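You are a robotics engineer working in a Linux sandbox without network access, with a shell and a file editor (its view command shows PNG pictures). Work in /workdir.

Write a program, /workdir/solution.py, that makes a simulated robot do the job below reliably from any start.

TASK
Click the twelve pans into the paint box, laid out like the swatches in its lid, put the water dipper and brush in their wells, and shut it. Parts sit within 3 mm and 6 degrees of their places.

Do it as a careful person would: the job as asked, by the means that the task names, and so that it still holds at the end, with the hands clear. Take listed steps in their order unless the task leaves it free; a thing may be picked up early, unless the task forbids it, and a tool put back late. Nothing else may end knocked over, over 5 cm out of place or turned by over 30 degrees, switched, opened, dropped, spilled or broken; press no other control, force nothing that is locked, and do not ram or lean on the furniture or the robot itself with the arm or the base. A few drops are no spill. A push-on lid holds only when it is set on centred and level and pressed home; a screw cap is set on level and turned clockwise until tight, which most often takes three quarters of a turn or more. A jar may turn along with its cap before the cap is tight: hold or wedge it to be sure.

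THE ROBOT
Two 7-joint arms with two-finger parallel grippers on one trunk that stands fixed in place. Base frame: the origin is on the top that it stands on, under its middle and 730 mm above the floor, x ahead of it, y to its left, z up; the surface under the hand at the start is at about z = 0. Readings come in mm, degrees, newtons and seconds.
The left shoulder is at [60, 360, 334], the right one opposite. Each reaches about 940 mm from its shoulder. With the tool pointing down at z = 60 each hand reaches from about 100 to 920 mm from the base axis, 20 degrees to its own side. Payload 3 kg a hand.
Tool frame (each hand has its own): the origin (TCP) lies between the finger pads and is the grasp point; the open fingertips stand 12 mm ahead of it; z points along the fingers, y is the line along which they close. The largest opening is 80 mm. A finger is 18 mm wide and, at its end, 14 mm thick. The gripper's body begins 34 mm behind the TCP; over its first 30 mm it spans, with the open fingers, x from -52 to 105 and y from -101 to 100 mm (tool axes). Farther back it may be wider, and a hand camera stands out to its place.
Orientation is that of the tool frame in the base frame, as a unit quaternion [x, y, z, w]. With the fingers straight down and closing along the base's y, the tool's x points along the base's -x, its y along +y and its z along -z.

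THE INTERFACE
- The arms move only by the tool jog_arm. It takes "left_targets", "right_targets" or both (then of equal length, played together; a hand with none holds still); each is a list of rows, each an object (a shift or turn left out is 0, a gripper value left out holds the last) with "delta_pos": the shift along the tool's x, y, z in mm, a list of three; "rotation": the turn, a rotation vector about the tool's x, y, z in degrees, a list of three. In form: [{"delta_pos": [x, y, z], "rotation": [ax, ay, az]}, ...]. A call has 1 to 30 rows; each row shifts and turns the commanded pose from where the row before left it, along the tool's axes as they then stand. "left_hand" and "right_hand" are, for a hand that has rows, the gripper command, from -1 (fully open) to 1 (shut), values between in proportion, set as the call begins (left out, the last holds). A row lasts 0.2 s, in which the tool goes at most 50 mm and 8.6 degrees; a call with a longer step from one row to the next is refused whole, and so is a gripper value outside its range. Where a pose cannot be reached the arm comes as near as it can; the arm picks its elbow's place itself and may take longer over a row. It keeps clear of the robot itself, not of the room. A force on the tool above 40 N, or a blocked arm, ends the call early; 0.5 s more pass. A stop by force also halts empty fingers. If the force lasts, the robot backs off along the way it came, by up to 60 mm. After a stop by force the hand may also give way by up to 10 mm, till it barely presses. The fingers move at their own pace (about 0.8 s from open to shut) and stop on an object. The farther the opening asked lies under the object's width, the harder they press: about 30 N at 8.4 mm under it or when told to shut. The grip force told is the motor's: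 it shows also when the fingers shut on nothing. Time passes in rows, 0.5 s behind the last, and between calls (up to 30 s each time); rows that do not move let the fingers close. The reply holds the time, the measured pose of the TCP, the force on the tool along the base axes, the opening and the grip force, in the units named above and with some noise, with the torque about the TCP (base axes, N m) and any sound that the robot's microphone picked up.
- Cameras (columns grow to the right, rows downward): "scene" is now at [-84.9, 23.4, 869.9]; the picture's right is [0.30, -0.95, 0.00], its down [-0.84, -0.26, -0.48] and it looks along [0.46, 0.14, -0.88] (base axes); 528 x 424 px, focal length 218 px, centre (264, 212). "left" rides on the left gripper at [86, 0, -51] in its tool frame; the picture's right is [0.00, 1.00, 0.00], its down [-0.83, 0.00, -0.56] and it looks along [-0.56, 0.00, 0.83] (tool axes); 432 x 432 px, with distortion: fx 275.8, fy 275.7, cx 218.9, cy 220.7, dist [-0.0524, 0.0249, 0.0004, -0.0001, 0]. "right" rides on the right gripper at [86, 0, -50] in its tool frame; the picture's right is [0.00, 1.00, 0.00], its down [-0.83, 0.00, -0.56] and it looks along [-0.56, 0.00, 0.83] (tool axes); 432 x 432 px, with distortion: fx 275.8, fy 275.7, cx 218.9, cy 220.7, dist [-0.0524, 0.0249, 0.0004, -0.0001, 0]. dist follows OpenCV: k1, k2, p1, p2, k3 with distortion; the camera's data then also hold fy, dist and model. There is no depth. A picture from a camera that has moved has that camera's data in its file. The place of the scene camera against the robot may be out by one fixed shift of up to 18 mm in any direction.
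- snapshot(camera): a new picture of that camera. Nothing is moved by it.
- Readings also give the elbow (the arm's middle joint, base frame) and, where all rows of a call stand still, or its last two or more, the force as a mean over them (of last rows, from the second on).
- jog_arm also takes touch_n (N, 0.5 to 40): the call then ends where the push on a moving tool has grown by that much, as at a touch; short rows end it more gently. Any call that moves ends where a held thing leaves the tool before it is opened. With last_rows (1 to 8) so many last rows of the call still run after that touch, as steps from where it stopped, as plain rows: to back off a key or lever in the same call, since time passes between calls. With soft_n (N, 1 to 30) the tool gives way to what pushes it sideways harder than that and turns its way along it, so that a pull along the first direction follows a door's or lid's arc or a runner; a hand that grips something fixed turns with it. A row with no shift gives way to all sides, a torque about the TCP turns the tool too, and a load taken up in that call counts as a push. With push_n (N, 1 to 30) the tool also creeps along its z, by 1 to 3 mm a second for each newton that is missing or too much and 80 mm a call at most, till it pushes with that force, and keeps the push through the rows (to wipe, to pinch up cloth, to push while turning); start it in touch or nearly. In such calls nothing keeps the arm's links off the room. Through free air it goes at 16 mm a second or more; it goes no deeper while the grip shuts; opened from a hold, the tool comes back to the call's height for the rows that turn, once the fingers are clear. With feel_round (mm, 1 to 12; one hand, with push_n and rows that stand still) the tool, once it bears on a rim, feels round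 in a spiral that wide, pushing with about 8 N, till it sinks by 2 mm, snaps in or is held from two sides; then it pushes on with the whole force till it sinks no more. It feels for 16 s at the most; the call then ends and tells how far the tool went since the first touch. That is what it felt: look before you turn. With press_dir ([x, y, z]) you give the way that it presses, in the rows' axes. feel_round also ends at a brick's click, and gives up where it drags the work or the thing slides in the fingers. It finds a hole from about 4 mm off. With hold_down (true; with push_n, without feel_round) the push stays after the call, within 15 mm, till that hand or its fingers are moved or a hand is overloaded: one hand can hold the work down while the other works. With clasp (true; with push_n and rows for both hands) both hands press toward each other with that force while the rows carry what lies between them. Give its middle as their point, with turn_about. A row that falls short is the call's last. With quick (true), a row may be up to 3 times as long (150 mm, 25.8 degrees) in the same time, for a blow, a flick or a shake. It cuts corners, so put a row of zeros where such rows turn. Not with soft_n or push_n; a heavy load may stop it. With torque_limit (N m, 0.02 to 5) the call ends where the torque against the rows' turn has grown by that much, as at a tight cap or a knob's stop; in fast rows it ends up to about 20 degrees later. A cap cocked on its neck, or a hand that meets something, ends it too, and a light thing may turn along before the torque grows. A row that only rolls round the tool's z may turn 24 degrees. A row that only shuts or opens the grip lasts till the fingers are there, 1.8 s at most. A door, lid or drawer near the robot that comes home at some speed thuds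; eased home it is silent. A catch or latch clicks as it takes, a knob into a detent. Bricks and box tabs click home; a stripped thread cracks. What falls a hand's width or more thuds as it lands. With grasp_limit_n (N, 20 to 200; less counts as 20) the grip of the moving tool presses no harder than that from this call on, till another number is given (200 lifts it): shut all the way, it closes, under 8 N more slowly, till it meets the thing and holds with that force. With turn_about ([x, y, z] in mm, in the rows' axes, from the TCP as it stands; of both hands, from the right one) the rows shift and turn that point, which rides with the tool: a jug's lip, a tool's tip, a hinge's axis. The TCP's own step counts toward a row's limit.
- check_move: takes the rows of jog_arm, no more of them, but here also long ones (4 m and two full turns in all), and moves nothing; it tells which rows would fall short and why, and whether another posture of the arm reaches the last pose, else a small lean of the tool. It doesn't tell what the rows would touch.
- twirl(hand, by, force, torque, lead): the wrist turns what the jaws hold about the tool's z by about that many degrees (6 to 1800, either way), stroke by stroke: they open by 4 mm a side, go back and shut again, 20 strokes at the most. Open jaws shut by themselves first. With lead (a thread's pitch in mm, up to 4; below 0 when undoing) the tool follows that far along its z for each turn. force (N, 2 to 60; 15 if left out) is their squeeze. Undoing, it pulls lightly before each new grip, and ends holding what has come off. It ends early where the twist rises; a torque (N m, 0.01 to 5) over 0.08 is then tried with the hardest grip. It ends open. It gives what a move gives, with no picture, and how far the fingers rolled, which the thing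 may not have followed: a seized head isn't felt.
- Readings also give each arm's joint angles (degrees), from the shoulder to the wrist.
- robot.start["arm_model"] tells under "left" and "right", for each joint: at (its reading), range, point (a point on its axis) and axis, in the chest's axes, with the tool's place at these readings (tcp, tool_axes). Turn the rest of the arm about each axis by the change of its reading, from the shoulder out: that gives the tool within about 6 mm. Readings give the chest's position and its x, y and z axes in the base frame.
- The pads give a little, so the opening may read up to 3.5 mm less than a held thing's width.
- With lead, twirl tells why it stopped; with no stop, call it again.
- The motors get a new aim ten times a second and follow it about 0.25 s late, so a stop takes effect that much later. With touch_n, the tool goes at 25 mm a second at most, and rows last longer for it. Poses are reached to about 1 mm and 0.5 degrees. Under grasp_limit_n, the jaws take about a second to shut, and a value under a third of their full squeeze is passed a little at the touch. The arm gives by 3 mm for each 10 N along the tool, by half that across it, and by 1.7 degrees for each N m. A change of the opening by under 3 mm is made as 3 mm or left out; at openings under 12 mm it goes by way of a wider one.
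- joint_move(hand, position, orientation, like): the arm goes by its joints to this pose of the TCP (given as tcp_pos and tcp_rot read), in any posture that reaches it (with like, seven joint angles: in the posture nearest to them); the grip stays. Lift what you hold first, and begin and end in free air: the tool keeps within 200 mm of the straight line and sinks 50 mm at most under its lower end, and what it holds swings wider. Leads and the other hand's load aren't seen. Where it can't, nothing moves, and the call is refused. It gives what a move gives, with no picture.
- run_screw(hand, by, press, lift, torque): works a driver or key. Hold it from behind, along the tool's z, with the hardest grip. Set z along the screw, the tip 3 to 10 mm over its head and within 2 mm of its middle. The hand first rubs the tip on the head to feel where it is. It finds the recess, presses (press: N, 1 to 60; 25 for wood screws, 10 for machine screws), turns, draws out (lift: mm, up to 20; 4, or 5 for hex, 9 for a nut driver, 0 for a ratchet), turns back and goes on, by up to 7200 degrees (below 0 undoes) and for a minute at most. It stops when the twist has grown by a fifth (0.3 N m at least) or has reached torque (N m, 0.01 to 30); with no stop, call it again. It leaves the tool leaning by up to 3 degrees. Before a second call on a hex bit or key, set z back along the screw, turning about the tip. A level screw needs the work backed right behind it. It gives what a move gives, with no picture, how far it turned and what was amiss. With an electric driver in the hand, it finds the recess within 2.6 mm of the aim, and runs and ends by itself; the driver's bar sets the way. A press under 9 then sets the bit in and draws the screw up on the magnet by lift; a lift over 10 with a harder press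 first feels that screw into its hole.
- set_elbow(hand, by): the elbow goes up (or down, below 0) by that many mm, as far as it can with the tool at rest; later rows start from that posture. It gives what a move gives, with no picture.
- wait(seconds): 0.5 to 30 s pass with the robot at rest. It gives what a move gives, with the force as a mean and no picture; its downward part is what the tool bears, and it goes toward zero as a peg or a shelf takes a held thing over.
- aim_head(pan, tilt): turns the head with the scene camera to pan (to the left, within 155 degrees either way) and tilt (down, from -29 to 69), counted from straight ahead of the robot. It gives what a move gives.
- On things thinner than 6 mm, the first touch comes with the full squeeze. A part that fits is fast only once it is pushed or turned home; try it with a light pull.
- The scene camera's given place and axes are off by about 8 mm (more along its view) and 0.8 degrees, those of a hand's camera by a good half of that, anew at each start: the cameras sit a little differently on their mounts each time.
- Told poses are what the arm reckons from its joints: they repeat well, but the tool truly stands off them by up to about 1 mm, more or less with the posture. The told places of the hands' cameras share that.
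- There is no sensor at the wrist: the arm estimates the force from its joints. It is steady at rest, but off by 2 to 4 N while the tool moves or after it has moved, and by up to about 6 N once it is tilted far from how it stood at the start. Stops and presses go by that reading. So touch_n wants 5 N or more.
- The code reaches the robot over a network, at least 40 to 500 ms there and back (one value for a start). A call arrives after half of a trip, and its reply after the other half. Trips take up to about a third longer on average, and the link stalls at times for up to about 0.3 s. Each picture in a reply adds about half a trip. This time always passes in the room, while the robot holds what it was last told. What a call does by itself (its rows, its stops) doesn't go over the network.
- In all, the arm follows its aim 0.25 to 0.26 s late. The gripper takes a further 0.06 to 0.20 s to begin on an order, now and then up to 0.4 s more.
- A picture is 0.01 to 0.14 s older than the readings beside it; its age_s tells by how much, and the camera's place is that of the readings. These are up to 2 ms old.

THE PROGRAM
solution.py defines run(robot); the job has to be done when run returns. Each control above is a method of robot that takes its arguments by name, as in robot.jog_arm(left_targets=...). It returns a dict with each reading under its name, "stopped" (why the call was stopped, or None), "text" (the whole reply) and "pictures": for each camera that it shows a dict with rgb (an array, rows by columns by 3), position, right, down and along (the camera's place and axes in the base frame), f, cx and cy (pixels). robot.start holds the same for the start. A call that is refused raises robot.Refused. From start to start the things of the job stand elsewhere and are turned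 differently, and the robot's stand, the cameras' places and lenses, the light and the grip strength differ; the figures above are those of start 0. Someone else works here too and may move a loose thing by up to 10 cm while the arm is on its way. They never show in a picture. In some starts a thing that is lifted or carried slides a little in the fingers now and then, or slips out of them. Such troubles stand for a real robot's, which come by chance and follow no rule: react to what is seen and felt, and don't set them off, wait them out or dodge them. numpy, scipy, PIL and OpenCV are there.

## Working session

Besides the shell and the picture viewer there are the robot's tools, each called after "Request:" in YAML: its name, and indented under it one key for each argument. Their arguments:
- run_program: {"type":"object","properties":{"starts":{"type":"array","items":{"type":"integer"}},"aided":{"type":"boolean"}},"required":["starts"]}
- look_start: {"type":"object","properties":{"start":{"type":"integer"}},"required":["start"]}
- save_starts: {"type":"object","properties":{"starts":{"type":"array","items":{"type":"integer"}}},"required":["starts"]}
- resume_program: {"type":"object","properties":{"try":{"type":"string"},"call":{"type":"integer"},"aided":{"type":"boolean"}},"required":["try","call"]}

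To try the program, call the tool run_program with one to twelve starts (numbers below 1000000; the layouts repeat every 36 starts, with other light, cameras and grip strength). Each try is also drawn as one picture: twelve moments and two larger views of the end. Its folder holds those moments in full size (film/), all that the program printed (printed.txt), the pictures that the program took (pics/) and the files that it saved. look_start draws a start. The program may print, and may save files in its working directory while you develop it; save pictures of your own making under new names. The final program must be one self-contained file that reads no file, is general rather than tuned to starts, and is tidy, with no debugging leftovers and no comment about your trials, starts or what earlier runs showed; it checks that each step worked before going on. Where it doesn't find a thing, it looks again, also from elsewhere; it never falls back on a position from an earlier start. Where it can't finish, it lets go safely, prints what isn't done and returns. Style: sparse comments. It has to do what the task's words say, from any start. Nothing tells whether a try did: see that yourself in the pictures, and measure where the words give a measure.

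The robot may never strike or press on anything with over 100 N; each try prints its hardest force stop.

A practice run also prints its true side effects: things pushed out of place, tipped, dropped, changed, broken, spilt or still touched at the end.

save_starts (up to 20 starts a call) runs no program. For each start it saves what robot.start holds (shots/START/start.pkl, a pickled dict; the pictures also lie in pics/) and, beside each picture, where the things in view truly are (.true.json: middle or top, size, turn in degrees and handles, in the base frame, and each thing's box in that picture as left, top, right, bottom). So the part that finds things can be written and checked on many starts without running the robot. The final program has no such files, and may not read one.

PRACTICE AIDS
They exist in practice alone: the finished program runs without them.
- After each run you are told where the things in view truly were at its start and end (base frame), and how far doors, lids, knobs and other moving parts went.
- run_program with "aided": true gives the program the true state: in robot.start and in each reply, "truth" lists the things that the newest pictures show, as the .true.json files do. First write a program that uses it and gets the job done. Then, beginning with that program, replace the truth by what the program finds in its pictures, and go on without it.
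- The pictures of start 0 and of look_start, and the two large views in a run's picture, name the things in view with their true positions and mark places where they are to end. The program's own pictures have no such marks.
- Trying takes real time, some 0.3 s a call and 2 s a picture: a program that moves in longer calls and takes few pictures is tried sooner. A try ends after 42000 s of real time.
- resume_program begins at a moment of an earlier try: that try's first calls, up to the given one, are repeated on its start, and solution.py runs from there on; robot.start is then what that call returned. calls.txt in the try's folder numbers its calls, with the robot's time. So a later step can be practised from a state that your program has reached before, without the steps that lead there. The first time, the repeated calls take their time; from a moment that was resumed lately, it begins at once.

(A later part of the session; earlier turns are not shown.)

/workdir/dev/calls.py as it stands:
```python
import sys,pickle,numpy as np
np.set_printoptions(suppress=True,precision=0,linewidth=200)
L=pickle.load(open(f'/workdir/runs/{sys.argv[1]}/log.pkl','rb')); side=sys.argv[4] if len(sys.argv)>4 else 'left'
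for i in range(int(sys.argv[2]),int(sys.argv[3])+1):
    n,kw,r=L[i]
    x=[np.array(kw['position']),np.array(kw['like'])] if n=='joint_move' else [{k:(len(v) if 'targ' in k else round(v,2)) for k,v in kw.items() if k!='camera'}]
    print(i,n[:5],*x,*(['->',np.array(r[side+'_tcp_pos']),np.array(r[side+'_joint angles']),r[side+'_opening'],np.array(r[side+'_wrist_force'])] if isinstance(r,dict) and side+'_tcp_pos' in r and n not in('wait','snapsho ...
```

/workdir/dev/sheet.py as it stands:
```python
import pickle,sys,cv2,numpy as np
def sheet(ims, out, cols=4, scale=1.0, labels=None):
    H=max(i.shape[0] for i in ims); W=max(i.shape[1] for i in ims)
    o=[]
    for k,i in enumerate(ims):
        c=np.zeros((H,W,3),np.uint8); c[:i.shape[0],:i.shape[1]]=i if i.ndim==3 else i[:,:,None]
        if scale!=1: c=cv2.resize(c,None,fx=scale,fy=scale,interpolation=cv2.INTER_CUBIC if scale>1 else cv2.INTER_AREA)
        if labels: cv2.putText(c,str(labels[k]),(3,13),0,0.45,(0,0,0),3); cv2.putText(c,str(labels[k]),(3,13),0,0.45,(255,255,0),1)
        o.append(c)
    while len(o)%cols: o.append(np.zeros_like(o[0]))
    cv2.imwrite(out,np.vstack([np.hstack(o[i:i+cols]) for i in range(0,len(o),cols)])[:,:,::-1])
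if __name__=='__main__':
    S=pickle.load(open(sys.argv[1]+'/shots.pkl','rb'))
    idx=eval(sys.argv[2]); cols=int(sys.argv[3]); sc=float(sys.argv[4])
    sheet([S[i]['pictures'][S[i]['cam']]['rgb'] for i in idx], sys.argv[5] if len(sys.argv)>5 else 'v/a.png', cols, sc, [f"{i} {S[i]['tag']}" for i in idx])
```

Request:
run_program:
  starts: [49,52,53,54,56,57,58,59]

```text
start 49: the program ran to its end; ended at 780 s after 668 calls; force stops 0; side effects: none; picture: runs/021_start49/film.png
truly, at the start (base frame, mm): paint box middle [500.0, 100.0, 15.0], turned -180.0 degrees; water dipper middle [226.0, -71.0, 17.0], turned -15.0 degrees; watercolor brush middle [761.0, -70.0, 14.0], turned 28.0 degrees; yellow paint pan middle [380.0, 252.0, 7.0], turned 118.0 degrees; orange paint pan middle [189.0, 122.0, 15.0], turned 44.0 degrees; red paint pan middle [241.0, 211.0, 7.0], turned 145.0 degrees; pink paint pan middle [663.0, 147.0, 15.0], turned 114.0 degrees; purple paint pan middle [205.0, 50.0, 15.0], turned -39.0 degrees; blue paint pan middle [659.0, 286.0, 7.0], turned 116.0 degrees; teal paint pan middle [128.0, 123.0, 15.0], turned 18.0 degrees; green paint pan middle [603.0, 216.0, 7.0], turned 43.0 degrees; beige paint pan middle [809.0, 152.0, 15.0], turned -28.0 degrees; brown paint pan middle [624.0, 60.0, 15.0], turned -172.0 degrees; gray paint pan middle [859.0, 168.0, 15.0], turned -23.0 degrees; black paint pan middle [362.0, 160.0, 15.0], turned -170.0 degrees; paint box lid middle [500.0, -35.0, 46.0], turned to 150.0 degrees (shut 0.0, open 150.0)
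truly, at the end (base frame, mm): paint box middle [498.0, 21.0, 15.0], turned -177.0 degrees; water dipper middle [426.0, -5.0, 26.0], turned -83.0 degrees; watercolor brush middle [495.0, 70.0, 23.0], turned -177.0 degrees; yellow paint pan middle [579.0, -19.0, 24.0], turned -177.0 degrees; orange paint pan middle [555.0, -20.0, 24.0], turned -177.0 degrees; red paint pan middle [532.0, -21.0, 24.0], turned -177.0 degrees; pink paint pan middle [508.0, -23.0, 24.0], turned -177.0 degrees; purple paint pan middle [485.0, -24.0, 24.0], turned 3.0 degrees; blue paint pan middle [461.0, -25.0, 24.0], turned 3.0 degrees; teal paint pan middle [576.0, 31.0, 24.0], turned 3.0 degrees; green paint pan middle [552.0, 30.0, 24.0], turned 3.0 degrees; beige paint pan middle [529.0, 29.0, 24.0], turned 3.0 degrees; brown paint pan middle [505.0, 27.0, 24.0], turned -177.0 degrees; gray paint pan middle [482.0, 26.0, 24.0], turned 3.0 degrees; black paint pan middle [459.0, 25.0, 24.0], turned -176.0 degrees; green project board middle [500.0, 10.0, 4.0], turned 180.0 degrees
truly, parts that move: paint box lid turns from 0 (shut) to 150 (open) degrees: 150 at the start, 150 to 150 on the way, 150 at the end
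Stopped: the lid is out of reach.
Not done: lid not shut.
cpu 44 s, wall 1094 s, 669 calls, 84 pictures

start 52: the program ran to its end; ended at 1129 s after 668 calls; force stops 0; side effects: none; picture: runs/021_start52/film.png
truly, at the start (base frame, mm): paint box middle [450.0, 100.0, 15.0], turned -180.0 degrees; water dipper middle [149.0, -11.0, 17.0], turned 41.0 degrees; watercolor brush middle [693.0, -22.0, 14.0], turned -59.0 degrees; yellow paint pan middle [291.0, 127.0, 15.0], turned 31.0 degrees; orange paint pan middle [160.0, 78.0, 15.0], turned -179.0 degrees; red paint pan middle [219.0, 189.0, 11.0], turned -13.0 degrees; pink paint pan middle [593.0, 94.0, 15.0], turned -37.0 degrees; purple paint pan middle [128.0, 137.0, 15.0], turned 109.0 degrees; blue paint pan middle [547.0, 317.0, 7.0], turned 63.0 degrees; teal paint pan middle [73.0, 87.0, 15.0], turned 14.0 degrees; green paint pan middle [642.0, 252.0, 7.0], turned -163.0 degrees; beige paint pan middle [719.0, 99.0, 15.0], turned 178.0 degrees; brown paint pan middle [456.0, 293.0, 7.0], turned 62.0 degrees; gray paint pan middle [798.0, 52.0, 15.0], turned -71.0 degrees; black paint pan middle [380.0, 251.0, 7.0], turned -81.0 degrees; paint box lid middle [450.0, -35.0, 46.0], turned to 150.0 degrees (shut 0.0, open 150.0)
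truly, at the end (base frame, mm): paint box middle [451.0, 100.0, 15.0], turned 180.0 degrees; water dipper middle [378.0, 77.0, 26.0], turned -80.0 degrees; watercolor brush middle [450.0, 148.0, 23.0], turned 180.0 degrees; yellow paint pan middle [529.0, 55.0, 24.0], turned 0.0 degrees; orange paint pan middle [505.0, 55.0, 24.0], turned -180.0 degrees; red paint pan middle [482.0, 55.0, 24.0], turned 180.0 degrees; pink paint pan middle [458.0, 56.0, 24.0], turned 0.0 degrees; purple paint pan middle [435.0, 56.0, 24.0], turned 180.0 degrees; blue paint pan middle [411.0, 56.0, 24.0], turned 0.0 degrees; teal paint pan middle [529.0, 105.0, 24.0], turned 0.0 degrees; green paint pan middle [505.0, 105.0, 24.0], turned -180.0 degrees; beige paint pan middle [482.0, 105.0, 24.0], turned 180.0 degrees; brown paint pan middle [458.0, 106.0, 24.0], turned 0.0 degrees; gray paint pan middle [435.0, 106.0, 24.0], turned 180.0 degrees; black paint pan middle [411.0, 106.0, 24.0], turned 180.0 degrees; paint box lid middle [451.0, 100.0, 35.0], turned to -0.0 degrees (shut 0.0, open 150.0)
truly, parts that move: paint box lid turns from 0 (shut) to 150 (open) degrees: 150 at the start, -0 to 150 on the way, -0 at the end
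The paint box is filled and shut.
cpu 49 s, wall 1447 s, 669 calls, 82 pictures

start 53: the program ran to its end; ended at 935 s after 740 calls; force stops 0; side effects: none; picture: runs/021_start53/film.png
truly, at the start (base frame, mm): paint box middle [550.0, 100.0, 15.0], turned -180.0 degrees; water dipper middle [226.0, -33.0, 17.0], turned 55.0 degrees; watercolor brush middle [843.0, -86.0, 14.0], turned -49.0 degrees; yellow paint pan middle [518.0, 243.0, 7.0], turned -33.0 degrees; orange paint pan middle [185.0, 178.0, 14.0], turned 26.0 degrees; red paint pan middle [309.0, 252.0, 7.0], turned -99.0 degrees; pink paint pan middle [554.0, 298.0, 7.0], turned -47.0 degrees; purple paint pan middle [198.0, 60.0, 15.0], turned -154.0 degrees; blue paint pan middle [569.0, 218.0, 7.0], turned -155.0 degrees; teal paint pan middle [229.0, 139.0, 15.0], turned 20.0 degrees; green paint pan middle [718.0, 293.0, 7.0], turned 168.0 degrees; beige paint pan middle [809.0, 234.0, 7.0], turned -25.0 degrees; brown paint pan middle [783.0, 127.0, 15.0], turned 37.0 degrees; gray paint pan middle [903.0, 265.0, 7.0], turned -55.0 degrees; black paint pan middle [458.0, 232.0, 7.0], turned 41.0 degrees; paint box lid middle [550.0, -35.0, 46.0], turned to 150.0 degrees (shut 0.0, open 150.0)
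truly, at the end (base frame, mm): paint box middle [551.0, 100.0, 15.0], turned 180.0 degrees; water dipper middle [478.0, 78.0, 26.0], turned -31.0 degrees; watercolor brush middle [549.0, 149.0, 23.0], turned 180.0 degrees; yellow paint pan middle [629.0, 56.0, 24.0], turned 0.0 degrees; orange paint pan middle [605.0, 56.0, 24.0], turned 180.0 degrees; red paint pan middle [582.0, 56.0, 24.0], turned 0.0 degrees; pink paint pan middle [558.0, 56.0, 24.0], turned 0.0 degrees; purple paint pan middle [535.0, 56.0, 24.0], turned 179.0 degrees; blue paint pan middle [511.0, 56.0, 24.0], turned 180.0 degrees; teal paint pan middle [629.0, 106.0, 24.0], turned 0.0 degrees; green paint pan middle [605.0, 106.0, 24.0], turned 180.0 degrees; beige paint pan middle [582.0, 106.0, 24.0], turned 0.0 degrees; brown paint pan middle [558.0, 106.0, 24.0], turned 0.0 degrees; gray paint pan middle [535.0, 106.0, 24.0], turned 180.0 degrees; black paint pan middle [511.0, 106.0, 24.0], turned 0.0 degrees; paint box lid middle [551.0, 101.0, 35.0], turned to -0.0 degrees (shut 0.0, open 150.0)
truly, parts that move: paint box lid turns from 0 (shut) to 150 (open) degrees: 150 at the start, -0 to 150 on the way, -0 at the end
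Trying again: the part slipped out of the fingers.
Trying again: the part slipped out of the fingers.
The paint box is filled and shut.
cpu 56 s, wall 1288 s, 741 calls, 92 pictures

start 54: the program ran to its end; ended at 959 s after 703 calls; force stops 0; side effects: none; picture: runs/021_start54/film.png
truly, at the start (base frame, mm): paint box middle [450.0, 100.0, 15.0], turned 180.0 degrees; water dipper middle [131.0, -28.0, 17.0], turned 78.0 degrees; watercolor brush middle [771.0, 29.0, 14.0], turned 2.0 degrees; yellow paint pan middle [320.0, 149.0, 15.0], turned -167.0 degrees; orange paint pan middle [102.0, 99.0, 15.0], turned -15.0 degrees; red paint pan middle [168.0, 58.0, 15.0], turned 102.0 degrees; pink paint pan middle [532.0, 216.0, 7.0], turned 91.0 degrees; blue paint pan middle [638.0, 129.0, 15.0], turned 117.0 degrees; teal paint pan middle [178.0, 234.0, 7.0], turned -34.0 degrees; green paint pan middle [604.0, 185.0, 10.0], turned -95.0 degrees; beige paint pan middle [740.0, 78.0, 15.0], turned -160.0 degrees; brown paint pan middle [551.0, 328.0, 7.0], turned -18.0 degrees; gray paint pan middle [780.0, 76.0, 15.0], turned -2.0 degrees; black paint pan middle [314.0, 55.0, 15.0], turned 9.0 degrees; paint box lid middle [450.0, -35.0, 46.0], turned to 150.0 degrees (shut 0.0, open 150.0); green project board middle [450.0, 10.0, 4.0], turned 180.0 degrees
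truly, at the end (base frame, mm): paint box middle [451.0, 99.0, 15.0], turned -180.0 degrees; water dipper middle [378.0, 77.0, 26.0], turned -43.0 degrees; watercolor brush middle [450.0, 148.0, 23.0], turned 180.0 degrees; yellow paint pan middle [529.0, 56.0, 24.0], turned -180.0 degrees; orange paint pan middle [506.0, 56.0, 24.0], turned 0.0 degrees; red paint pan middle [482.0, 55.0, 24.0], turned 180.0 degrees; pink paint pan middle [459.0, 55.0, 24.0], turned 0.0 degrees; purple paint pan middle [435.0, 55.0, 24.0], turned 0.0 degrees; blue paint pan middle [412.0, 55.0, 24.0], turned 1.0 degrees; teal paint pan middle [529.0, 106.0, 24.0], turned 0.0 degrees; green paint pan middle [505.0, 106.0, 24.0], turned 1.0 degrees; beige paint pan middle [482.0, 105.0, 24.0], turned -180.0 degrees; brown paint pan middle [458.0, 105.0, 24.0], turned 0.0 degrees; gray paint pan middle [435.0, 105.0, 24.0], turned 0.0 degrees; black paint pan middle [411.0, 105.0, 24.0], turned 0.0 degrees; paint box lid middle [451.0, 100.0, 35.0], turned to -0.0 degrees (shut 0.0, open 150.0)
truly, parts that move: paint box lid turns from 0 (shut) to 150 (open) degrees: 150 at the start, -0 to 150 on the way, -0 at the end
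Trying again: the fingers missed a pan.
The paint box is filled and shut.
cpu 55 s, wall 1290 s, 704 calls, 87 pictures

start 56: the program ran to its end; ended at 1216 s after 957 calls; force stops 0; side effects: none; picture: runs/021_start56/film.png
truly, at the start (base frame, mm): paint box middle [550.0, 100.0, 15.0], turned -180.0 degrees; water dipper middle [263.0, -3.0, 17.0], turned -62.0 degrees; watercolor brush middle [879.0, -12.0, 14.0], turned -42.0 degrees; yellow paint pan middle [390.0, 146.0, 15.0], turned 162.0 degrees; orange paint pan middle [308.0, 257.0, 7.0], turned 31.0 degrees; red paint pan middle [236.0, 144.0, 15.0], turned 52.0 degrees; pink paint pan middle [615.0, 273.0, 7.0], turned 87.0 degrees; purple paint pan middle [226.0, 96.0, 15.0], turned -172.0 degrees; blue paint pan middle [548.0, 246.0, 7.0], turned 48.0 degrees; teal paint pan middle [289.0, 52.0, 15.0], turned 75.0 degrees; green paint pan middle [688.0, 262.0, 7.0], turned -25.0 degrees; beige paint pan middle [915.0, 145.0, 15.0], turned 18.0 degrees; brown paint pan middle [610.0, 202.0, 7.0], turned 124.0 degrees; gray paint pan middle [865.0, 90.0, 15.0], turned -9.0 degrees; black paint pan middle [423.0, 83.0, 15.0], turned 11.0 degrees; paint box lid middle [550.0, -35.0, 46.0], turned to 150.0 degrees (shut 0.0, open 150.0)
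truly, at the end (base frame, mm): paint box middle [551.0, 100.0, 15.0], turned 180.0 degrees; water dipper middle [478.0, 78.0, 26.0], turned -154.0 degrees; watercolor brush middle [879.0, -12.0, 14.0], turned -42.0 degrees; yellow paint pan middle [629.0, 56.0, 24.0], turned 180.0 degrees; orange paint pan middle [605.0, 56.0, 24.0], turned 0.0 degrees; red paint pan middle [582.0, 56.0, 24.0], turned 180.0 degrees; pink paint pan middle [558.0, 56.0, 24.0], turned 0.0 degrees; purple paint pan middle [535.0, 56.0, 24.0], turned -179.0 degrees; blue paint pan middle [511.0, 56.0, 24.0], turned 0.0 degrees; teal paint pan middle [629.0, 106.0, 24.0], turned 180.0 degrees; green paint pan middle [605.0, 106.0, 24.0], turned 0.0 degrees; beige paint pan middle [582.0, 106.0, 24.0], turned 180.0 degrees; brown paint pan middle [558.0, 106.0, 24.0], turned 180.0 degrees; gray paint pan middle [535.0, 106.0, 24.0], turned -180.0 degrees; black paint pan middle [511.0, 106.0, 24.0], turned 0.0 degrees; paint box lid middle [551.0, -35.0, 46.0], turned to 150.0 degrees (shut 0.0, open 150.0)
truly, parts that move: paint box lid turns from 0 (shut) to 150 (open) degrees: 150 at the start, 150 to 150 on the way, 150 at the end
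Trying again: the part slipped out of the fingers.
Trying again: no way to take hold of a brush.
Trying again: no way to take hold of a brush.
Trying again: no way to take hold of a brush.
Trying again: no way to take hold of a brush.
Trying again: no way to take hold of a brush.
Trying again: no way to take hold of a brush.
Not done: 1 brush not in place, lid not shut.
cpu 118 s, wall 1550 s, 958 calls, 178 pictures

start 57: the program ran to its end; ended at 1007 s after 716 calls; force stops 0; side effects: none; picture: runs/021_start57/film.png
truly, at the start (base frame, mm): paint box middle [450.0, 100.0, 15.0], turned -180.0 degrees; water dipper middle [201.0, -33.0, 17.0], turned 91.0 degrees; watercolor brush middle [749.0, -55.0, 14.0], turned 58.0 degrees; yellow paint pan middle [298.0, 246.0, 7.0], turned 3.0 degrees; orange paint pan middle [201.0, 99.0, 15.0], turned 149.0 degrees; red paint pan middle [155.0, 124.0, 15.0], turned 95.0 degrees; pink paint pan middle [514.0, 283.0, 7.0], turned 37.0 degrees; purple paint pan middle [201.0, 234.0, 7.0], turned -149.0 degrees; blue paint pan middle [463.0, 217.0, 7.0], turned 11.0 degrees; teal paint pan middle [112.0, 174.0, 15.0], turned 35.0 degrees; green paint pan middle [692.0, 143.0, 15.0], turned 19.0 degrees; beige paint pan middle [765.0, 53.0, 15.0], turned -88.0 degrees; brown paint pan middle [704.0, 99.0, 15.0], turned 71.0 degrees; gray paint pan middle [791.0, 288.0, 7.0], turned -115.0 degrees; black paint pan middle [291.0, 181.0, 12.0], turned 2.0 degrees; paint box lid middle [450.0, -35.0, 46.0], turned to 150.0 degrees (shut 0.0, open 150.0)
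truly, at the end (base frame, mm): paint box middle [485.0, 45.0, 15.0], turned 166.0 degrees; water dipper middle [409.0, 40.0, 26.0], turned -15.0 degrees; watercolor brush middle [497.0, 92.0, 23.0], turned 166.0 degrees; yellow paint pan middle [551.0, -17.0, 24.0], turned -14.0 degrees; orange paint pan middle [528.0, -11.0, 24.0], turned 166.0 degrees; red paint pan middle [505.0, -6.0, 24.0], turned 167.0 degrees; pink paint pan middle [482.0, 0.0, 24.0], turned -14.0 degrees; purple paint pan middle [459.0, 6.0, 24.0], turned 166.0 degrees; blue paint pan middle [437.0, 11.0, 24.0], turned -14.0 degrees; teal paint pan middle [563.0, 32.0, 24.0], turned 166.0 degrees; green paint pan middle [540.0, 37.0, 24.0], turned -14.0 degrees; beige paint pan middle [517.0, 43.0, 24.0], turned -14.0 degrees; brown paint pan middle [494.0, 49.0, 24.0], turned -14.0 degrees; gray paint pan middle [471.0, 54.0, 24.0], turned 166.0 degrees; black paint pan middle [448.0, 60.0, 24.0], turned -14.0 degrees; green project board middle [450.0, 10.0, 4.0], turned 180.0 degrees
truly, parts that move: paint box lid turns from 0 (shut) to 150 (open) degrees: 150 at the start, 150 to 150 on the way, 150 at the end
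Stopped: the lid is out of reach.
Not done: lid not shut.
cpu 56 s, wall 1338 s, 717 calls, 89 pictures

start 58: the program ran to its end; ended at 880 s after 756 calls; force stops 1, the hardest at 40 N; side effects: none; picture: runs/021_start58/film.png
truly, at the start (base frame, mm): paint box middle [450.0, 100.0, 15.0], turned -180.0 degrees; water dipper middle [211.0, -26.0, 17.0], turned -89.0 degrees; watercolor brush middle [734.0, -15.0, 14.0], turned -86.0 degrees; yellow paint pan middle [370.0, 208.0, 7.0], turned -1.0 degrees; orange paint pan middle [80.0, 141.0, 15.0], turned -76.0 degrees; red paint pan middle [127.0, 154.0, 15.0], turned 45.0 degrees; pink paint pan middle [705.0, 274.0, 7.0], turned 150.0 degrees; purple paint pan middle [227.0, 169.0, 15.0], turned -161.0 degrees; blue paint pan middle [520.0, 239.0, 7.0], turned 93.0 degrees; teal paint pan middle [221.0, 242.0, 7.0], turned 161.0 degrees; green paint pan middle [461.0, 226.0, 7.0], turned 111.0 degrees; beige paint pan middle [788.0, 65.0, 15.0], turned 94.0 degrees; brown paint pan middle [494.0, 334.0, 7.0], turned 105.0 degrees; gray paint pan middle [721.0, 129.0, 15.0], turned -71.0 degrees; black paint pan middle [290.0, 78.0, 15.0], turned 173.0 degrees; paint box lid middle [450.0, -35.0, 46.0], turned to 150.0 degrees (shut 0.0, open 150.0)
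truly, at the end (base frame, mm): paint box middle [451.0, 100.0, 15.0], turned 180.0 degrees; water dipper middle [378.0, 77.0, 26.0], turned -178.0 degrees; watercolor brush middle [450.0, 148.0, 23.0], turned 180.0 degrees; yellow paint pan middle [529.0, 56.0, 24.0], turned 0.0 degrees; orange paint pan middle [505.0, 56.0, 24.0], turned 0.0 degrees; red paint pan middle [482.0, 56.0, 24.0], turned 180.0 degrees; pink paint pan middle [458.0, 56.0, 24.0], turned -180.0 degrees; purple paint pan middle [435.0, 56.0, 24.0], turned 180.0 degrees; blue paint pan middle [411.0, 56.0, 24.0], turned 0.0 degrees; teal paint pan middle [529.0, 106.0, 24.0], turned 180.0 degrees; green paint pan middle [505.0, 106.0, 24.0], turned -180.0 degrees; beige paint pan middle [482.0, 106.0, 24.0], turned 0.0 degrees; brown paint pan middle [458.0, 106.0, 24.0], turned 0.0 degrees; gray paint pan middle [435.0, 106.0, 24.0], turned -180.0 degrees; black paint pan middle [411.0, 106.0, 24.0], turned 180.0 degrees; paint box lid middle [451.0, 101.0, 35.0], turned to -0.0 degrees (shut 0.0, open 150.0)
truly, parts that move: paint box lid turns from 0 (shut) to 150 (open) degrees: 150 at the start, -0 to 150 on the way, -0 at the end
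Trying again: the part slipped out of the fingers.
The paint box is filled and shut.
cpu 64 s, wall 1210 s, 757 calls, 98 pictures

start 59: the program ran to its end; ended at 1010 s after 779 calls; force stops 0; side effects: none; picture: runs/021_start59/film.png
truly, at the start (base frame, mm): paint box middle [550.0, 150.0, 15.0], turned -180.0 degrees; water dipper middle [292.0, 15.0, 17.0], turned -137.0 degrees; watercolor brush middle [847.0, -10.0, 14.0], turned 21.0 degrees; yellow paint pan middle [484.0, 334.0, 7.0], turned -142.0 degrees; orange paint pan middle [205.0, 128.0, 15.0], turned -151.0 degrees; red paint pan middle [251.0, 179.0, 15.0], turned -66.0 degrees; pink paint pan middle [776.0, 308.0, 7.0], turned -101.0 degrees; purple paint pan middle [300.0, 266.0, 7.0], turned -88.0 degrees; blue paint pan middle [779.0, 206.0, 15.0], turned -94.0 degrees; teal paint pan middle [251.0, 337.0, 7.0], turned 111.0 degrees; green paint pan middle [566.0, 321.0, 7.0], turned -41.0 degrees; beige paint pan middle [893.0, 283.0, 7.0], turned -156.0 degrees; brown paint pan middle [790.0, 159.0, 15.0], turned -51.0 degrees; gray paint pan middle [907.0, 155.0, 15.0], turned -88.0 degrees; black paint pan middle [445.0, 274.0, 7.0], turned 58.0 degrees; paint box lid middle [550.0, 15.0, 46.0], turned to 150.0 degrees (shut 0.0, open 150.0)
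truly, at the end (base frame, mm): paint box middle [551.0, 150.0, 15.0], turned 180.0 degrees; water dipper middle [478.0, 128.0, 26.0], turned 130.0 degrees; watercolor brush middle [551.0, 198.0, 23.0], turned 180.0 degrees; yellow paint pan middle [629.0, 106.0, 24.0], turned 180.0 degrees; orange paint pan middle [606.0, 106.0, 24.0], turned 180.0 degrees; red paint pan middle [582.0, 106.0, 24.0], turned 0.0 degrees; pink paint pan middle [559.0, 106.0, 24.0], turned 180.0 degrees; purple paint pan middle [535.0, 106.0, 24.0], turned 0.0 degrees; blue paint pan middle [512.0, 106.0, 24.0], turned 180.0 degrees; teal paint pan middle [629.0, 156.0, 24.0], turned -180.0 degrees; green paint pan middle [606.0, 156.0, 24.0], turned 0.0 degrees; beige paint pan middle [582.0, 156.0, 24.0], turned 180.0 degrees; brown paint pan middle [559.0, 156.0, 24.0], turned 0.0 degrees; gray paint pan middle [535.0, 156.0, 24.0], turned 0.0 degrees; black paint pan middle [512.0, 156.0, 24.0], turned 0.0 degrees; paint box lid middle [551.0, 151.0, 35.0], turned to -0.0 degrees (shut 0.0, open 150.0)
truly, parts that move: paint box lid turns from 0 (shut) to 150 (open) degrees: 150 at the start, -0 to 150 on the way, -0 at the end
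Trying again: the fingers missed a pan.
Trying again: the part slipped out of the fingers.
The paint box is filled and shut.
cpu 59 s, wall 1372 s, 780 calls, 95 pictures
```

```bash
cd /workdir && python3 dev/rep.py 021; ls -la runs/021_start49
```

```text
== 021_start49
   [72] regain box 0.95 [ 2.35 77.82 -0.07  0.27  0.07  3.17]
   [666] PRINT Stopped: the lid is out of reach.
   [668] PRINT Not done: lid not shut.
   [668] PRINT cpu 44 s, wall 1094 s, 669 calls, 84 pictures
   out of reach 1   min track 0.07, max press 23, snaps 12, set downs 5
== 021_start52
   [668] PRINT The paint box is filled and shut.
   [668] PRINT cpu 49 s, wall 1447 s, 669 calls, 82 pictures
   out of reach 0   min track 0.82, max press 23, snaps 12, set downs 5
== 021_start53
   [219] PRINT Trying again: the part slipped out of the fingers.
   [636] PRINT Trying again: the part slipped out of the fingers.
   [681] grasp right FETCH [-52.83  -0.37   9.44 -35.9  168.88   2.35] cost 23.38 lean 7.50 [ 31.1  69.2 -13.7  50.3   8.3  56.6  47.
   [740] PRINT The paint box is filled and shut.
   [740] PRINT cpu 56 s, wall 1288 s, 741 calls, 92 pictures
   out of reach 0   min track 0.73, max press 23, snaps 12, set downs 6
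== 021_start54
   [195] PRINT Trying again: the fingers missed a pan.
   [703] PRINT The paint box is filled and shut.
   [703] PRINT cpu 55 s, wall 1290 s, 704 calls, 87 pictures
   out of reach 0   min track 0.83, max press 22, snaps 12, set downs 6
== 021_start56
   [293] PRINT Trying again: the part slipped out of the fingers.
   [670] PRINT Trying again: no way to take hold of a brush.
   [679] PRINT Trying again: no way to take hold of a brush.
   [688] PRINT Trying again: no way to take hold of a brush.
   [696] PRINT Trying again: no way to take hold of a brush.
   [767] tray
   [779] tray
   [784] PRINT Trying again: no way to take hold of a brush.
   [855] tray
   [865] tray
   [870] PRINT Trying again: no way to take hold of a brush.
   [941] tray
   [952] tray
   [957] PRINT Not done: 1 brush not in place, lid not shut.
   [957] PRINT cpu 118 s, wall 1550 s, 958 calls, 178 pictures
   out of reach 0   min track 0.85, max press 25, snaps 12, set downs 4
== 021_start57
   [72] regain box 0.96 [-34.11  54.63   0.9   -0.05  -0.16 -13.65]
   [666] grasp right direct [-14.    0.    9.7   0.  180.    0. ] cost 0.00 lean 0.01 [ 22.9  54.3   0.5  75.4  -0.5  50.2 -34.5]
   [714] PRINT Stopped: the lid is out of reach.
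   [716] PRINT Not done: lid not shut.
   [716] PRINT cpu 56 s, wall 1338 s, 717 calls, 89 pictures
   out of reach 1   min track 0.02, max press 24, snaps 12, set downs 8
== 021_start58
   [330]    call jog_arm ['stopped in row 1 (left hand): the force on the tool passed its limit at 40 N (the readings are from after 
   [633] PRINT Trying again: the part slipped out of the fingers.
   [756] PRINT The paint box is filled and shut.
   [756] PRINT cpu 64 s, wall 1210 s, 757 calls, 98 pictures
   out of reach 0   min track 0.75, max press 25, snaps 12, set downs 6
== 021_start59
   [133] PRINT Trying again: the fingers missed a pan.
   [322] PRINT Trying again: the part slipped out of the fingers.
   [719] grasp right FETCH [-52.91   0.     9.44   0.   172.5    0.  ] cost 17.38 lean 7.50 [ 32.1  65.3 -13.4  58.4  14.7  50.   -2.
   [779] PRINT The paint box is filled and shut.
   [779] PRINT cpu 59 s, wall 1372 s, 780 calls, 95 pictures
   out of reach 0   min track 0.75, max press 25, snaps 12, set downs 8
total 50588
drwxr-xr-x  4 agent agent     4096 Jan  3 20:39 .
drwxr-xr-x 52 agent agent     4096 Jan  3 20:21 ..
-rw-r--r--  1 agent agent    13344 Jan  1  1970 calls.txt
drwxr-xr-x  2 agent agent     4096 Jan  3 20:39 film
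-rw-r--r--  1 agent agent  1596154 Jan  1  1970 film.png
-rw-r--r--  1 agent agent 50041527 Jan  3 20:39 log.pkl
-rw-r--r--  1 agent agent    21052 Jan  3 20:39 notes.txt
drwxr-xr-x  2 agent agent     4096 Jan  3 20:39 pics
-rw-r--r--  1 agent agent      104 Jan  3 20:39 printed.txt
-rw-r--r--  1 agent agent    93918 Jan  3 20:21 solution.py
```

View /workdir/runs/021_start49/film.png

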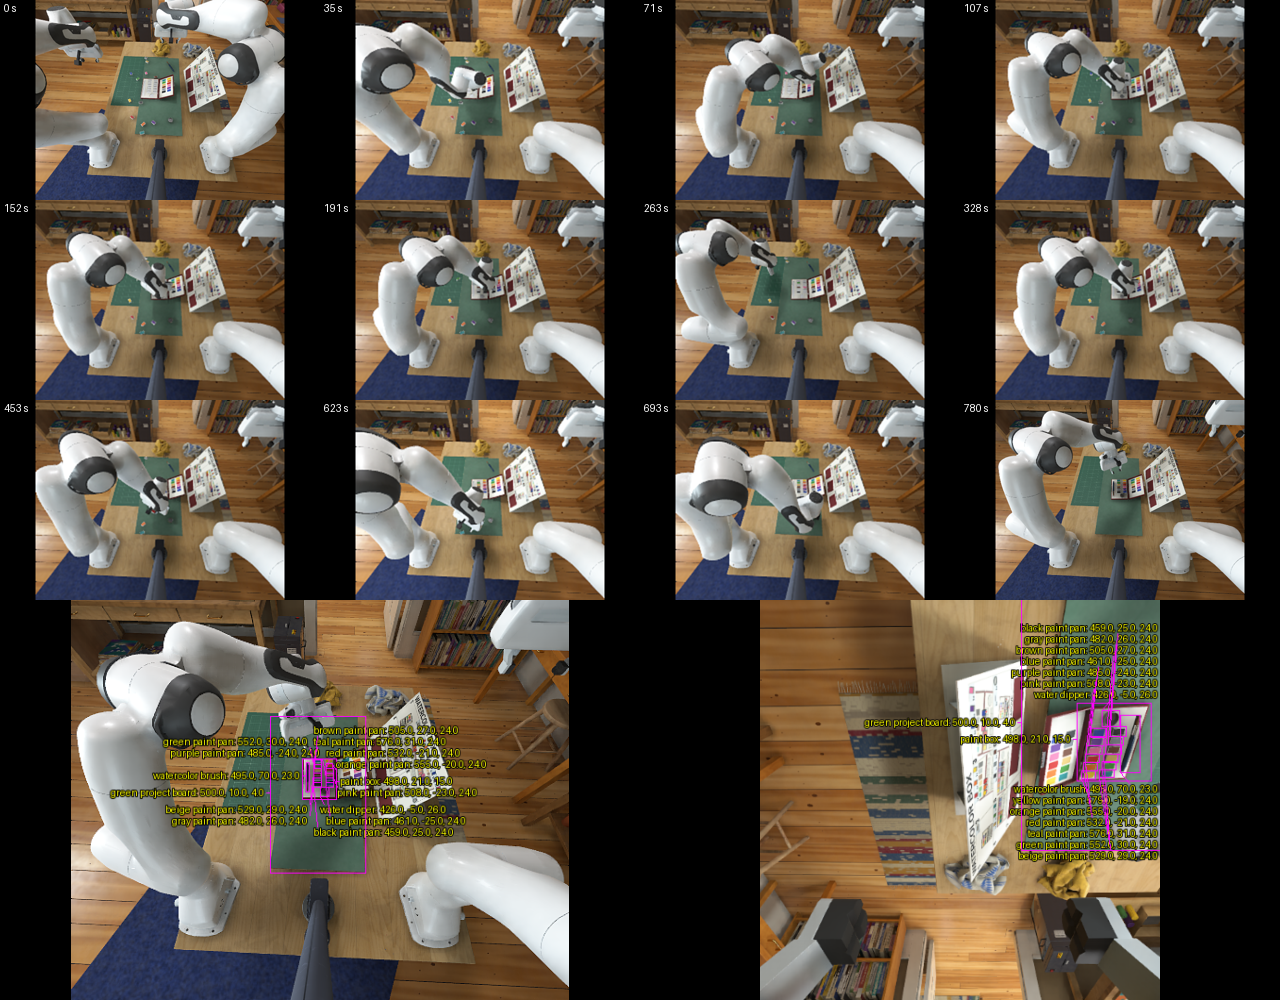

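```bash
cd /workdir && cat dev/nt.sh dev/off.py dev/plan_all2.py; dev/nt.sh 021_start56 660 700 200; echo; dev/nt.sh 021_start58 310 345 260
```

```text
#!/bin/bash
# nt.sh RUN from to
awk -v a=$2 -v b=$3 '{i=substr($1,2,length($1)-2)+0; if(i>=a&&i<=b) print}' /workdir/runs/$1/notes.txt | grep -v " press " | cut -c1-${4:-180}
"""offline: load the sources and rebuild views from a log"""
import pickle,sys,re,glob,numpy as np
sys.path.insert(0,'/workdir/dev')
from sheet import sheet
np.set_printoptions(suppress=True,precision=2,linewidth=170)
for _f in sorted(glob.glob('/workdir/src/*.py')):
    exec(compile(open(_f).read(),_f,'exec'),globals())
class FakeRobot:
    def __init__(s,start): s.start=start
class Log:
    def __init__(s,run,corr=None):
        s.L=pickle.load(open(f'/workdir/runs/{run}/log.pkl','rb'))
        s.robot=FakeRobot(s.L[0][2]); s.arm=Arm(s.robot,'left',None); s.cam=Camera(s.robot,s.arm)
        s.snaps=[i for i,l in enumerate(s.L) if l[0]=='snapshot']
        for i in s.snaps:
            s.arm.reading=s.reading(i); s.cam.mounts.append(inv(s.arm.tool)@told_pose(s.L[i][2]['pictures']['left']))
        if corr is not None: s.cam.correction=twist(np.array(corr))
    def reading(s,i):
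        while not(isinstance(s.L[i][2],dict) and 'left_tcp_pos' in s.L[i][2]): i-=1
        return s.L[i][2]
    def view(s,i):
        v=View(s.L[i][2]['pictures']['left'],s.cam,s.reading(i)['left_opening'],None); v.i=i; v.raw=s.L[i][2]['pictures']['left']['rgb']; return v
    def truth(s,upto):
        tr={}
        for l in s.L[:upto+1]:
            if isinstance(l[2],dict):
                for t in l[2].get('truth',[]): tr[t['name']]=t
        return tr
CORR={'009_start15':[2.81,1.39,4.27,0.21,0.12,0.22],'009_start0':[-4.24,1.83,-1.68,-0.43,-0.66,-0.07]}
BOX={'009_start15':[559.84,208.13,19.62,-2.63,0.94,36.49],'009_start0':[441.73,217.22,19.13,-2.56,0.74,39.55]}
def draw(v,shape,T,size=160,mm=50,lines=True):
    c=v.project(T[:3,3]); z=v.focal[0]/v.local(T[:3,3])[2]; k=size/(mm*z)
    M=np.array([[k,0,size/2-k*c[0]],[0,k,size/2-k*c[1]]])
    im=cv2.warpAffine(v.raw,M,(size,size),flags=cv2.INTER_CUBIC)
    if lines:
        P,_,_,w=shape.edges(T,v.eye)
        for p,wi,kd in zip(v.project(P),w,shape.kinds):
            if wi>0: cv2.circle(im,tuple(np.round((M@np.r_[p,1])*16).astype(int)),14,(0,255,255) if kd==PAINT else (255,0,255),-1,cv2.LINE_AA,4)
    return im
def note(*a): print(*['%.2f'%x if isinstance(x,(float,np.floating)) else x for x in a])
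def open_run(run):
    notes=open(f'/workdir/runs/{run}/notes.txt').read().split('\n')
    m=[re.search(r'box \[(.*?)\] corr \[(.*?)\].*board \[(.*?)\]',l) for l in notes]; m=[x for x in m if x][0]
    g=Log(run,np.array(m[2].split(),float)); g.box=twist(np.array(m[1].split(),float)); g.board=twist(np.array(m[3].split(),float)); g.notes=notes
    return g
import sys; sys.path.insert(0,'/workdir/dev')
from plan_all import *
for s in eval(sys.argv[1]):
    sc=truth_scene(s); out=[]; t0=time.time()
    H=[Hand(sc,sc.arm),Hand(sc,Arm(sc.arm.robot,'right',sc.obstacles))]
    for p in sorted(sc.parts,key=lambda p:((PAN,DIPPER,BRUSH).index(p.shape),norm(p.pose[:3,3]-sc.box[:3,3]))):
        G,O,C,D=grasp_options(p); txt=''
        for h in H:
            t1=time.time(); r=next(h.arm.choices(*h.approaches(p,G,O,C)),None)
            if r is None: txt+=' %s:none'%h.arm.side[0]; continue
            if r[0]<DETOUR+12 and h is H[0] and abs(r[2][4])<110: break
            txt+=' %s:%.0f c%.0f l%.0f q%.0f,%.0f %.0fs'%(h.arm.side[0],r[0]-DETOUR,C[r[1]]-DETOUR,angle_between((p.pose@G[r[1]])[:3,2],-EZ),r[2][4],r[2][5],time.time()-t1)
        if txt: out.append('%s %s t%d%s'%(p.name[:6],p.pose[:2,3].round().astype(int),p.tilt,txt))
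        sc.parts.remove(p)
    print(s,'%.0fs'%(time.time()-t0),' | '.join(out))
[660]   above [-0.14  0.15 -0.33] [ 0.09 -0.04  0.18]
[661]   touch [-0.15  0.05  0.27] [-0.5  0.7  2. ]
[666]   track box [-0.03  0.1   0.06 -0.01  0.01 -0.01] 0.91
[666]   seated 12 [ 0.07  0.16  0.01  0.79 -0.12 -0.03] [69.69  0.61]
[670]   place brush [879.07 -11.81  13.39] tilt 0 ev 119 m 0.58 1 1
[670] STOW brush 13 0.00 [879.07 -11.81  13.39] 0 t 830.40
[670] PRINT Trying again: no way to take hold of a brush.
[675]   track box [-0.46 -0.1   0.35  0.08 -0.04 -0.02] 0.96
[678]   place brush [879.25 -12.03  13.37] tilt 0 ev 216 m 0.61 1 1
[678] STOW brush 13 0.00 [879.25 -12.03  13.37] 0 t 842.10
[679] PRINT Trying again: no way to take hold of a brush.
[684]   track box [0.06 0.08 0.11 0.07 0.05 0.07] 0.96
[687]   place brush [879.3  -11.78  14.14] tilt 0 ev 283 m 0.59 1 2
[687] STOW brush 13 0.00 [879.3  -11.78  14.14] 0 t 857.00
[688] PRINT Trying again: no way to take hold of a brush.
[693]   track box [-0.15 -0.03  0.05  0.15  0.01 -0.04] 0.96
[696]   place brush [879.29 -11.8   14.14] tilt 0 ev 372 m 0.59 1 3
[696] STOW brush 13 0.00 [879.29 -11.8   14.14] 0 t 873.30
[696] PRINT Trying again: no way to take hold of a brush.

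[311]   track box [ 0.19 -0.18 -0.19  0.02  0.   -0.01] 0.94
[311]   seated 4 [-0.05  0.04 -0.02 -0.04  0.22 -0.09] [84.73  0.81]
[316]   place pan [220.24 242.4    6.24] tilt 0 ev 402 m 0.89 1 3
[316] STOW pan 6 0.00 [220.24 242.4    6.24] 5 t 375.10
[318] grasp left FETCH [ -4.26   0.    10.55 170.45  -0.    57.86] cost 16.07 lean 37.50 [ 31.7   9.7  -1.3 160.7   9.9  46.8   2.5]
[321]   hover [ 0.03 -0.05 -0.25 -0.01  0.04 -0.13] 0.94 [220.23 242.46   5.99]
[324]   gripped 29.30 30.00 [-0.05  0.01  0.6 ]
[327] set down [240.   57.   14.8] lean 39.00 tilt 1.60
[330]    call jog_arm ['stopped in row 1 (left hand): the force on the tool passed its limit at 40 N (the readings are from after the stop); the commanded pose is now the measured one']
[337]   place dipper [210.78 -25.03  16.52] tilt 0 ev 380 m 0.66 1 3
[337]   place pan [240.22  57.    14.46] tilt 0 ev 110 m 0.88 1 0
[337] STOW pan 6 0.00 [240.22  57.    14.46] 6 t 396.90
[339] grasp left direct [  0.   0.  12. 180.  -0.   0.] cost 0.00 lean 0.00 [ 60.3   6.7  -0.9 163.6   0.8   9.6  28.8]
[342]   hover [ 0.02 -0.01 -0.32 -0.01 -0.02 -0.06] 0.93 [240.21  57.03  14.14]
[345]   gripped 29.10 30.00 [ 0.02 -0.33 -0.41]
```

```bash
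cd /workdir && python3 dev/calls.py 021_start58 322 336; echo; python3 dev/calls.py 021_start56 666 700; cat dev/plan_all.py | head -40; timeout 300 python3 dev/plan_all2.py '[20]'
```

```text
322 jog_a {'left_targets': 1} -> [238. 236.  36.] [ 32.  12.  -1. 162.  11.  44.   2.] 43.5 [-0. -3.  2.]
323 jog_a {'left_targets': 5, 'touch_n': 8} -> [224. 241.  17.] [ 32.  16.   0. 163.  13.  39.   1.] 43.5 [-1. -3.  2.]
324 jog_a {'left_targets': 2, 'left_hand': 1.0} -> [224. 241.  17.] [ 32.  16.   0. 163.  13.  39.   1.] 29.3 [-1. -2.  3.]
325 jog_a {'left_targets': 4} -> [247. 233.  49.] [ 31.  10.  -1. 161.  10.  47.   3.] 29.3 [ 0. -4.  0.]
326 joint [244.  55.  66.] [ 48.  20.   4. 138.  15.  60.  11.] -> [244.  54.  65.] [ 46.  20.   6. 138.  14.  60.  12.] 29.1 [-0. -2.  1.]
327 check {'left_targets': 2}
328 jog_a {'left_targets': 2} -> [244.  55.  38.] [ 46.  24.   6. 137.  14.  56.  11.] 29.1 [-0. -4.  0.]
329 jog_a {'left_targets': 7, 'touch_n': 6} -> [244.  54.  25.] [ 46.  26.   6. 137.  14.  55.  11.] 29.1 [ 1. -3.  2.]
330 jog_a {'left_targets': 2, 'left_hand': -0.08} -> [244.  55.  25.] [ 46.  26.   6. 137.  14.  55.  11.] 40.9 [ 1. -4.  3.]
331 jog_a {'left_targets': 2} -> [244.  55.  25.] [ 46.  26.   6. 137.  14.  55.  11.] 32.1 [ 1. -4.  3.]
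332 jog_a {'left_targets': 2} -> [244.  55.  25.] [ 46.  26.   6. 137.  14.  55.  11.] 32.1 [ 1. -4.  3.]
333 jog_a {'left_targets': 2} -> [244.  55.  25.] [ 46.  26.   6. 137.  14.  55.  11.] 32.1 [ 1. -4.  3.]
334 jog_a {'left_targets': 3} -> [266.  42.  62.] [ 46.  23.   6. 133.  13.  62.  12.] 32.1 [ 1. -3.  0.]
335 jog_a {'left_targets': 1} -> [275.  38.  59.] [ 46.  22.   5. 134.  12.  58.  12.] 32.1 [-0. -3.  2.]
336 wait {'seconds': 0.5}

666 snaps {}
667 jog_a {'left_targets': 1} -> [478.  78. 104.] [  20.   17.   14.  137.   -8.   27. -140.] 80.1 [-0.  1. -1.]
668 joint [835. -14.  95.] [  33.   67.  -11.   59.  -17.   26. -135.] -> [835. -13.  94.] [  32.   66.   -8.   59.  -20.   26. -134.] 80.1 [-1.  0. -1.]
669 wait {'seconds': 0.5}
670 snaps {}
671 jog_a {'left_targets': 1} -> [835. -13. 110.] [  32.   64.   -8.   61.  -20.   27. -134.] 80.1 [-0.  0. -1.]
672 jog_a {'left_targets': 2, 'left_hand': -1.0} -> [835. -13. 109.] [  32.   64.   -8.   61.  -20.   27. -134.] 80.1 [-0.  0. -1.]
673 joint [554.  55. 133.] [ 45.  33.  -7. 102. -24.  70. -38.] -> [554.  55. 133.] [ 45.  33.  -6. 102. -24.  70. -38.] 80.1 [-0.  0.  0.]
674 wait {'seconds': 0.5}
675 snaps {}
676 joint [823. -14.  87.] [ 41.  66. -22.  67. -25.  17. -83.] -> [824. -14.  88.] [ 40.  66. -21.  67. -28.  17. -82.] 80.1 [-1.  0.  0.]
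677 wait {'seconds': 0.5}
678 snaps {}
679 jog_a {'left_targets': 2, 'left_hand': 1.0} -> [823. -14.  87.] [ 40.  66. -21.  67. -28.  17. -82.] 0.0 [-1. -0.  0.]
680 jog_a {'left_targets': 1} -> [823. -14. 101.] [ 40.  64. -21.  68. -28.  17. -83.] 0.0 [-1.  1. -2.]
681 jog_a {'left_targets': 2, 'left_hand': -1.0} -> [823. -14. 102.] [ 40.  64. -21.  68. -28.  17. -82.] 80.1 [-1.  0. -2.]
682 joint [554.  55. 133.] [ 45.  33.  -7. 102. -24.  70. -38.] -> [554.  55. 133.] [ 45.  33.  -6. 102. -24.  70. -38.] 80.1 [0. 0. 1.]
683 wait {'seconds': 0.5}
684 snaps {}
685 joint [834. -23.  93.] [  29.   68.   -3.   54.  -28.   32. -167.] -> [834. -23.  93.] [  29.   68.   -2.   54.  -29.   33. -166.] 80.1 [ 1.  0. -0.]
686 wait {'seconds': 0.5}
687 snaps {}
688 jog_a {'left_targets': 2, 'left_hand': 1.0} -> [834. -23.  93.] [  29.   68.   -2.   54.  -29.   33. -166.] 0.0 [ 1.  0. -0.]
689 jog_a {'left_targets': 1} -> [834. -23. 107.] [  29.   67.   -2.   55.  -29.   34. -167.] 0.0 [ 1.  1. -1.]
690 jog_a {'left_targets': 2, 'left_hand': -1.0} -> [834. -23. 108.] [  29.   67.   -2.   55.  -29.   34. -166.] 80.1 [ 1.  1. -1.]
691 joint [554.  55. 133.] [ 45.  33.  -7. 102. -24.  70. -38.] -> [555.  56. 133.] [ 45.  33.  -7. 102. -24.  70. -38.] 80.1 [-0. -0.  0.]
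692 wait {'seconds': 0.5}
693 snaps {}
694 joint [840.  -0.  97.] [  21.   65.    6.   61.  -23.   24. -135.] -> [840.  -0.  97.] [  20.   65.    8.   61.  -25.   24. -134.] 80.1 [ 0.  1. -0.]
695 wait {'seconds': 0.5}
696 snaps {}
697 jog_a {'left_targets': 1} -> [841.  -0. 112.] [  20.   64.    6.   62.  -23.   24. -135.] 80.1 [ 0.  0. -1.]
698 jog_a {'left_targets': 2, 'left_hand': -1.0} -> [841.  -0. 112.] [  20.   64.    6.   62.  -23.   25. -135.] 80.1 [ 0.  0. -1.]
699 joint [554.  55. 133.] [ 45.  33.  -7. 102. -24.  70. -38.] -> [554.  55. 133.] [ 45.  33.  -6. 102. -24.  70. -38.] 80.1 [-1.  0. -0.]
700 wait {'seconds': 0.5}
import sys,time,json; sys.path.insert(0,'/workdir/dev')
from off import *
def truth_scene(s):
    st=pickle.load(open(f'/workdir/shots/{s}/start.pkl','rb')); tr={}
    for f in glob.glob(f'/workdir/shots/{s}/**/*.true.json',recursive=True):
        j=json.load(open(f))
        for t in (j if isinstance(j,list) else j.get('things',j.get('truth'))): tr[t['name']]=t
    sc=Scene(FakeRobot(st)); b=tr['paint box']
    def bad(c): return sum(((np.abs(np.array(t['centre'][:2])-c)<BOARD_HALF).all())!=(t['foot_top_z'][0]>4) for n,t in tr.items() if ('pan' in n or 'dip' in n or 'brush' in n) and t['tilt']<3)+abs(c[0]-b['centre'][0])/1000
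    sc.board=pose(p=(*min(grid((450,500,550),(10,60)),key=bad),8))
    sc.box=pose(turn(EX,-b['tilt'])@turn(EZ,b['yaw']),np.array(b['centre'])+7*EZ)
    for n,t in tr.items():
        sh=PAN if 'pan' in n else DIPPER if 'dipper' in n else BRUSH if 'brush' in n else None
        if sh:
            p=Part(sh); R=turn(EZ,t['yaw']); p.name=n; p.tilt=t['tilt']
            if t['tilt']>80: R=R@turn(EY,90)
            elif t['tilt']>3: R=turn(EX,-t['tilt'])@R
            p.pose=pose(R,(*t['centre'][:2],t['foot_top_z'][0]+sh.depth(R))); sc.parts.append(p)
    return sc
if __name__=='__main__':
  for s in range(36):
    sc=truth_scene(s); arm=sc.arm; out=[]; t0=time.time(); n=len(sc.parts)
    for p in sorted(sc.parts,key=lambda p:((PAN,DIPPER,BRUSH).index(p.shape),norm(p.pose[:3,3]-sc.box[:3,3]))):
        G,O,C,D=grasp_options(p); sizes,so=np.unique(O,return_inverse=True); B=np.array([hand_blocks(x) for x in sizes])[so]; goals=p.pose@G
        r=next(arm.choices(np.stack([backed(goals,HOVER),goals],1),C,B,sc.obstacles(p),1.0),None)
        if r is None and Hand(sc,Arm(sc.arm.robot,'right',sc.obstacles)).can_reach(p): out.append('RIGHT '+p.name[:6])
        elif r is None: out.append('NONE %s %s t%d'%(p.name[:6],p.pose[:2,3],p.tilt))
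        elif not D[r[0]]: out.append('f' if C[r[0]]<39 else '%s %s t%d c%.0f l%.0f'%(p.name[:6],p.pose[:2,3],p.tilt,C[r[0]]-30,angle_between(goals[r[0]][:3,2],-EZ)))
        sc.parts.remove(p)
    ways=grid((-45, 45, -75, 75), (0, 180), (30, 20), (0, -15, 15, -30, 30)); paths=np.array([lid_sweep(sc.box,*w) for w in ways])
    L=[ways[i].astype(int).tolist() for i,q in arm.choices(paths,np.abs(ways) @ (0.1, 0, -0.3, 0.1),hand_blocks(46),np.array(sc.furniture()+[base_block(sc.box)]),2.0)]
    print(s,n,'%.1fs'%(time.time()-t0),'lid',len(L),L[:1],'|'.join(out))
20 4s waterc [879 -12] t0 l:none r:none
```

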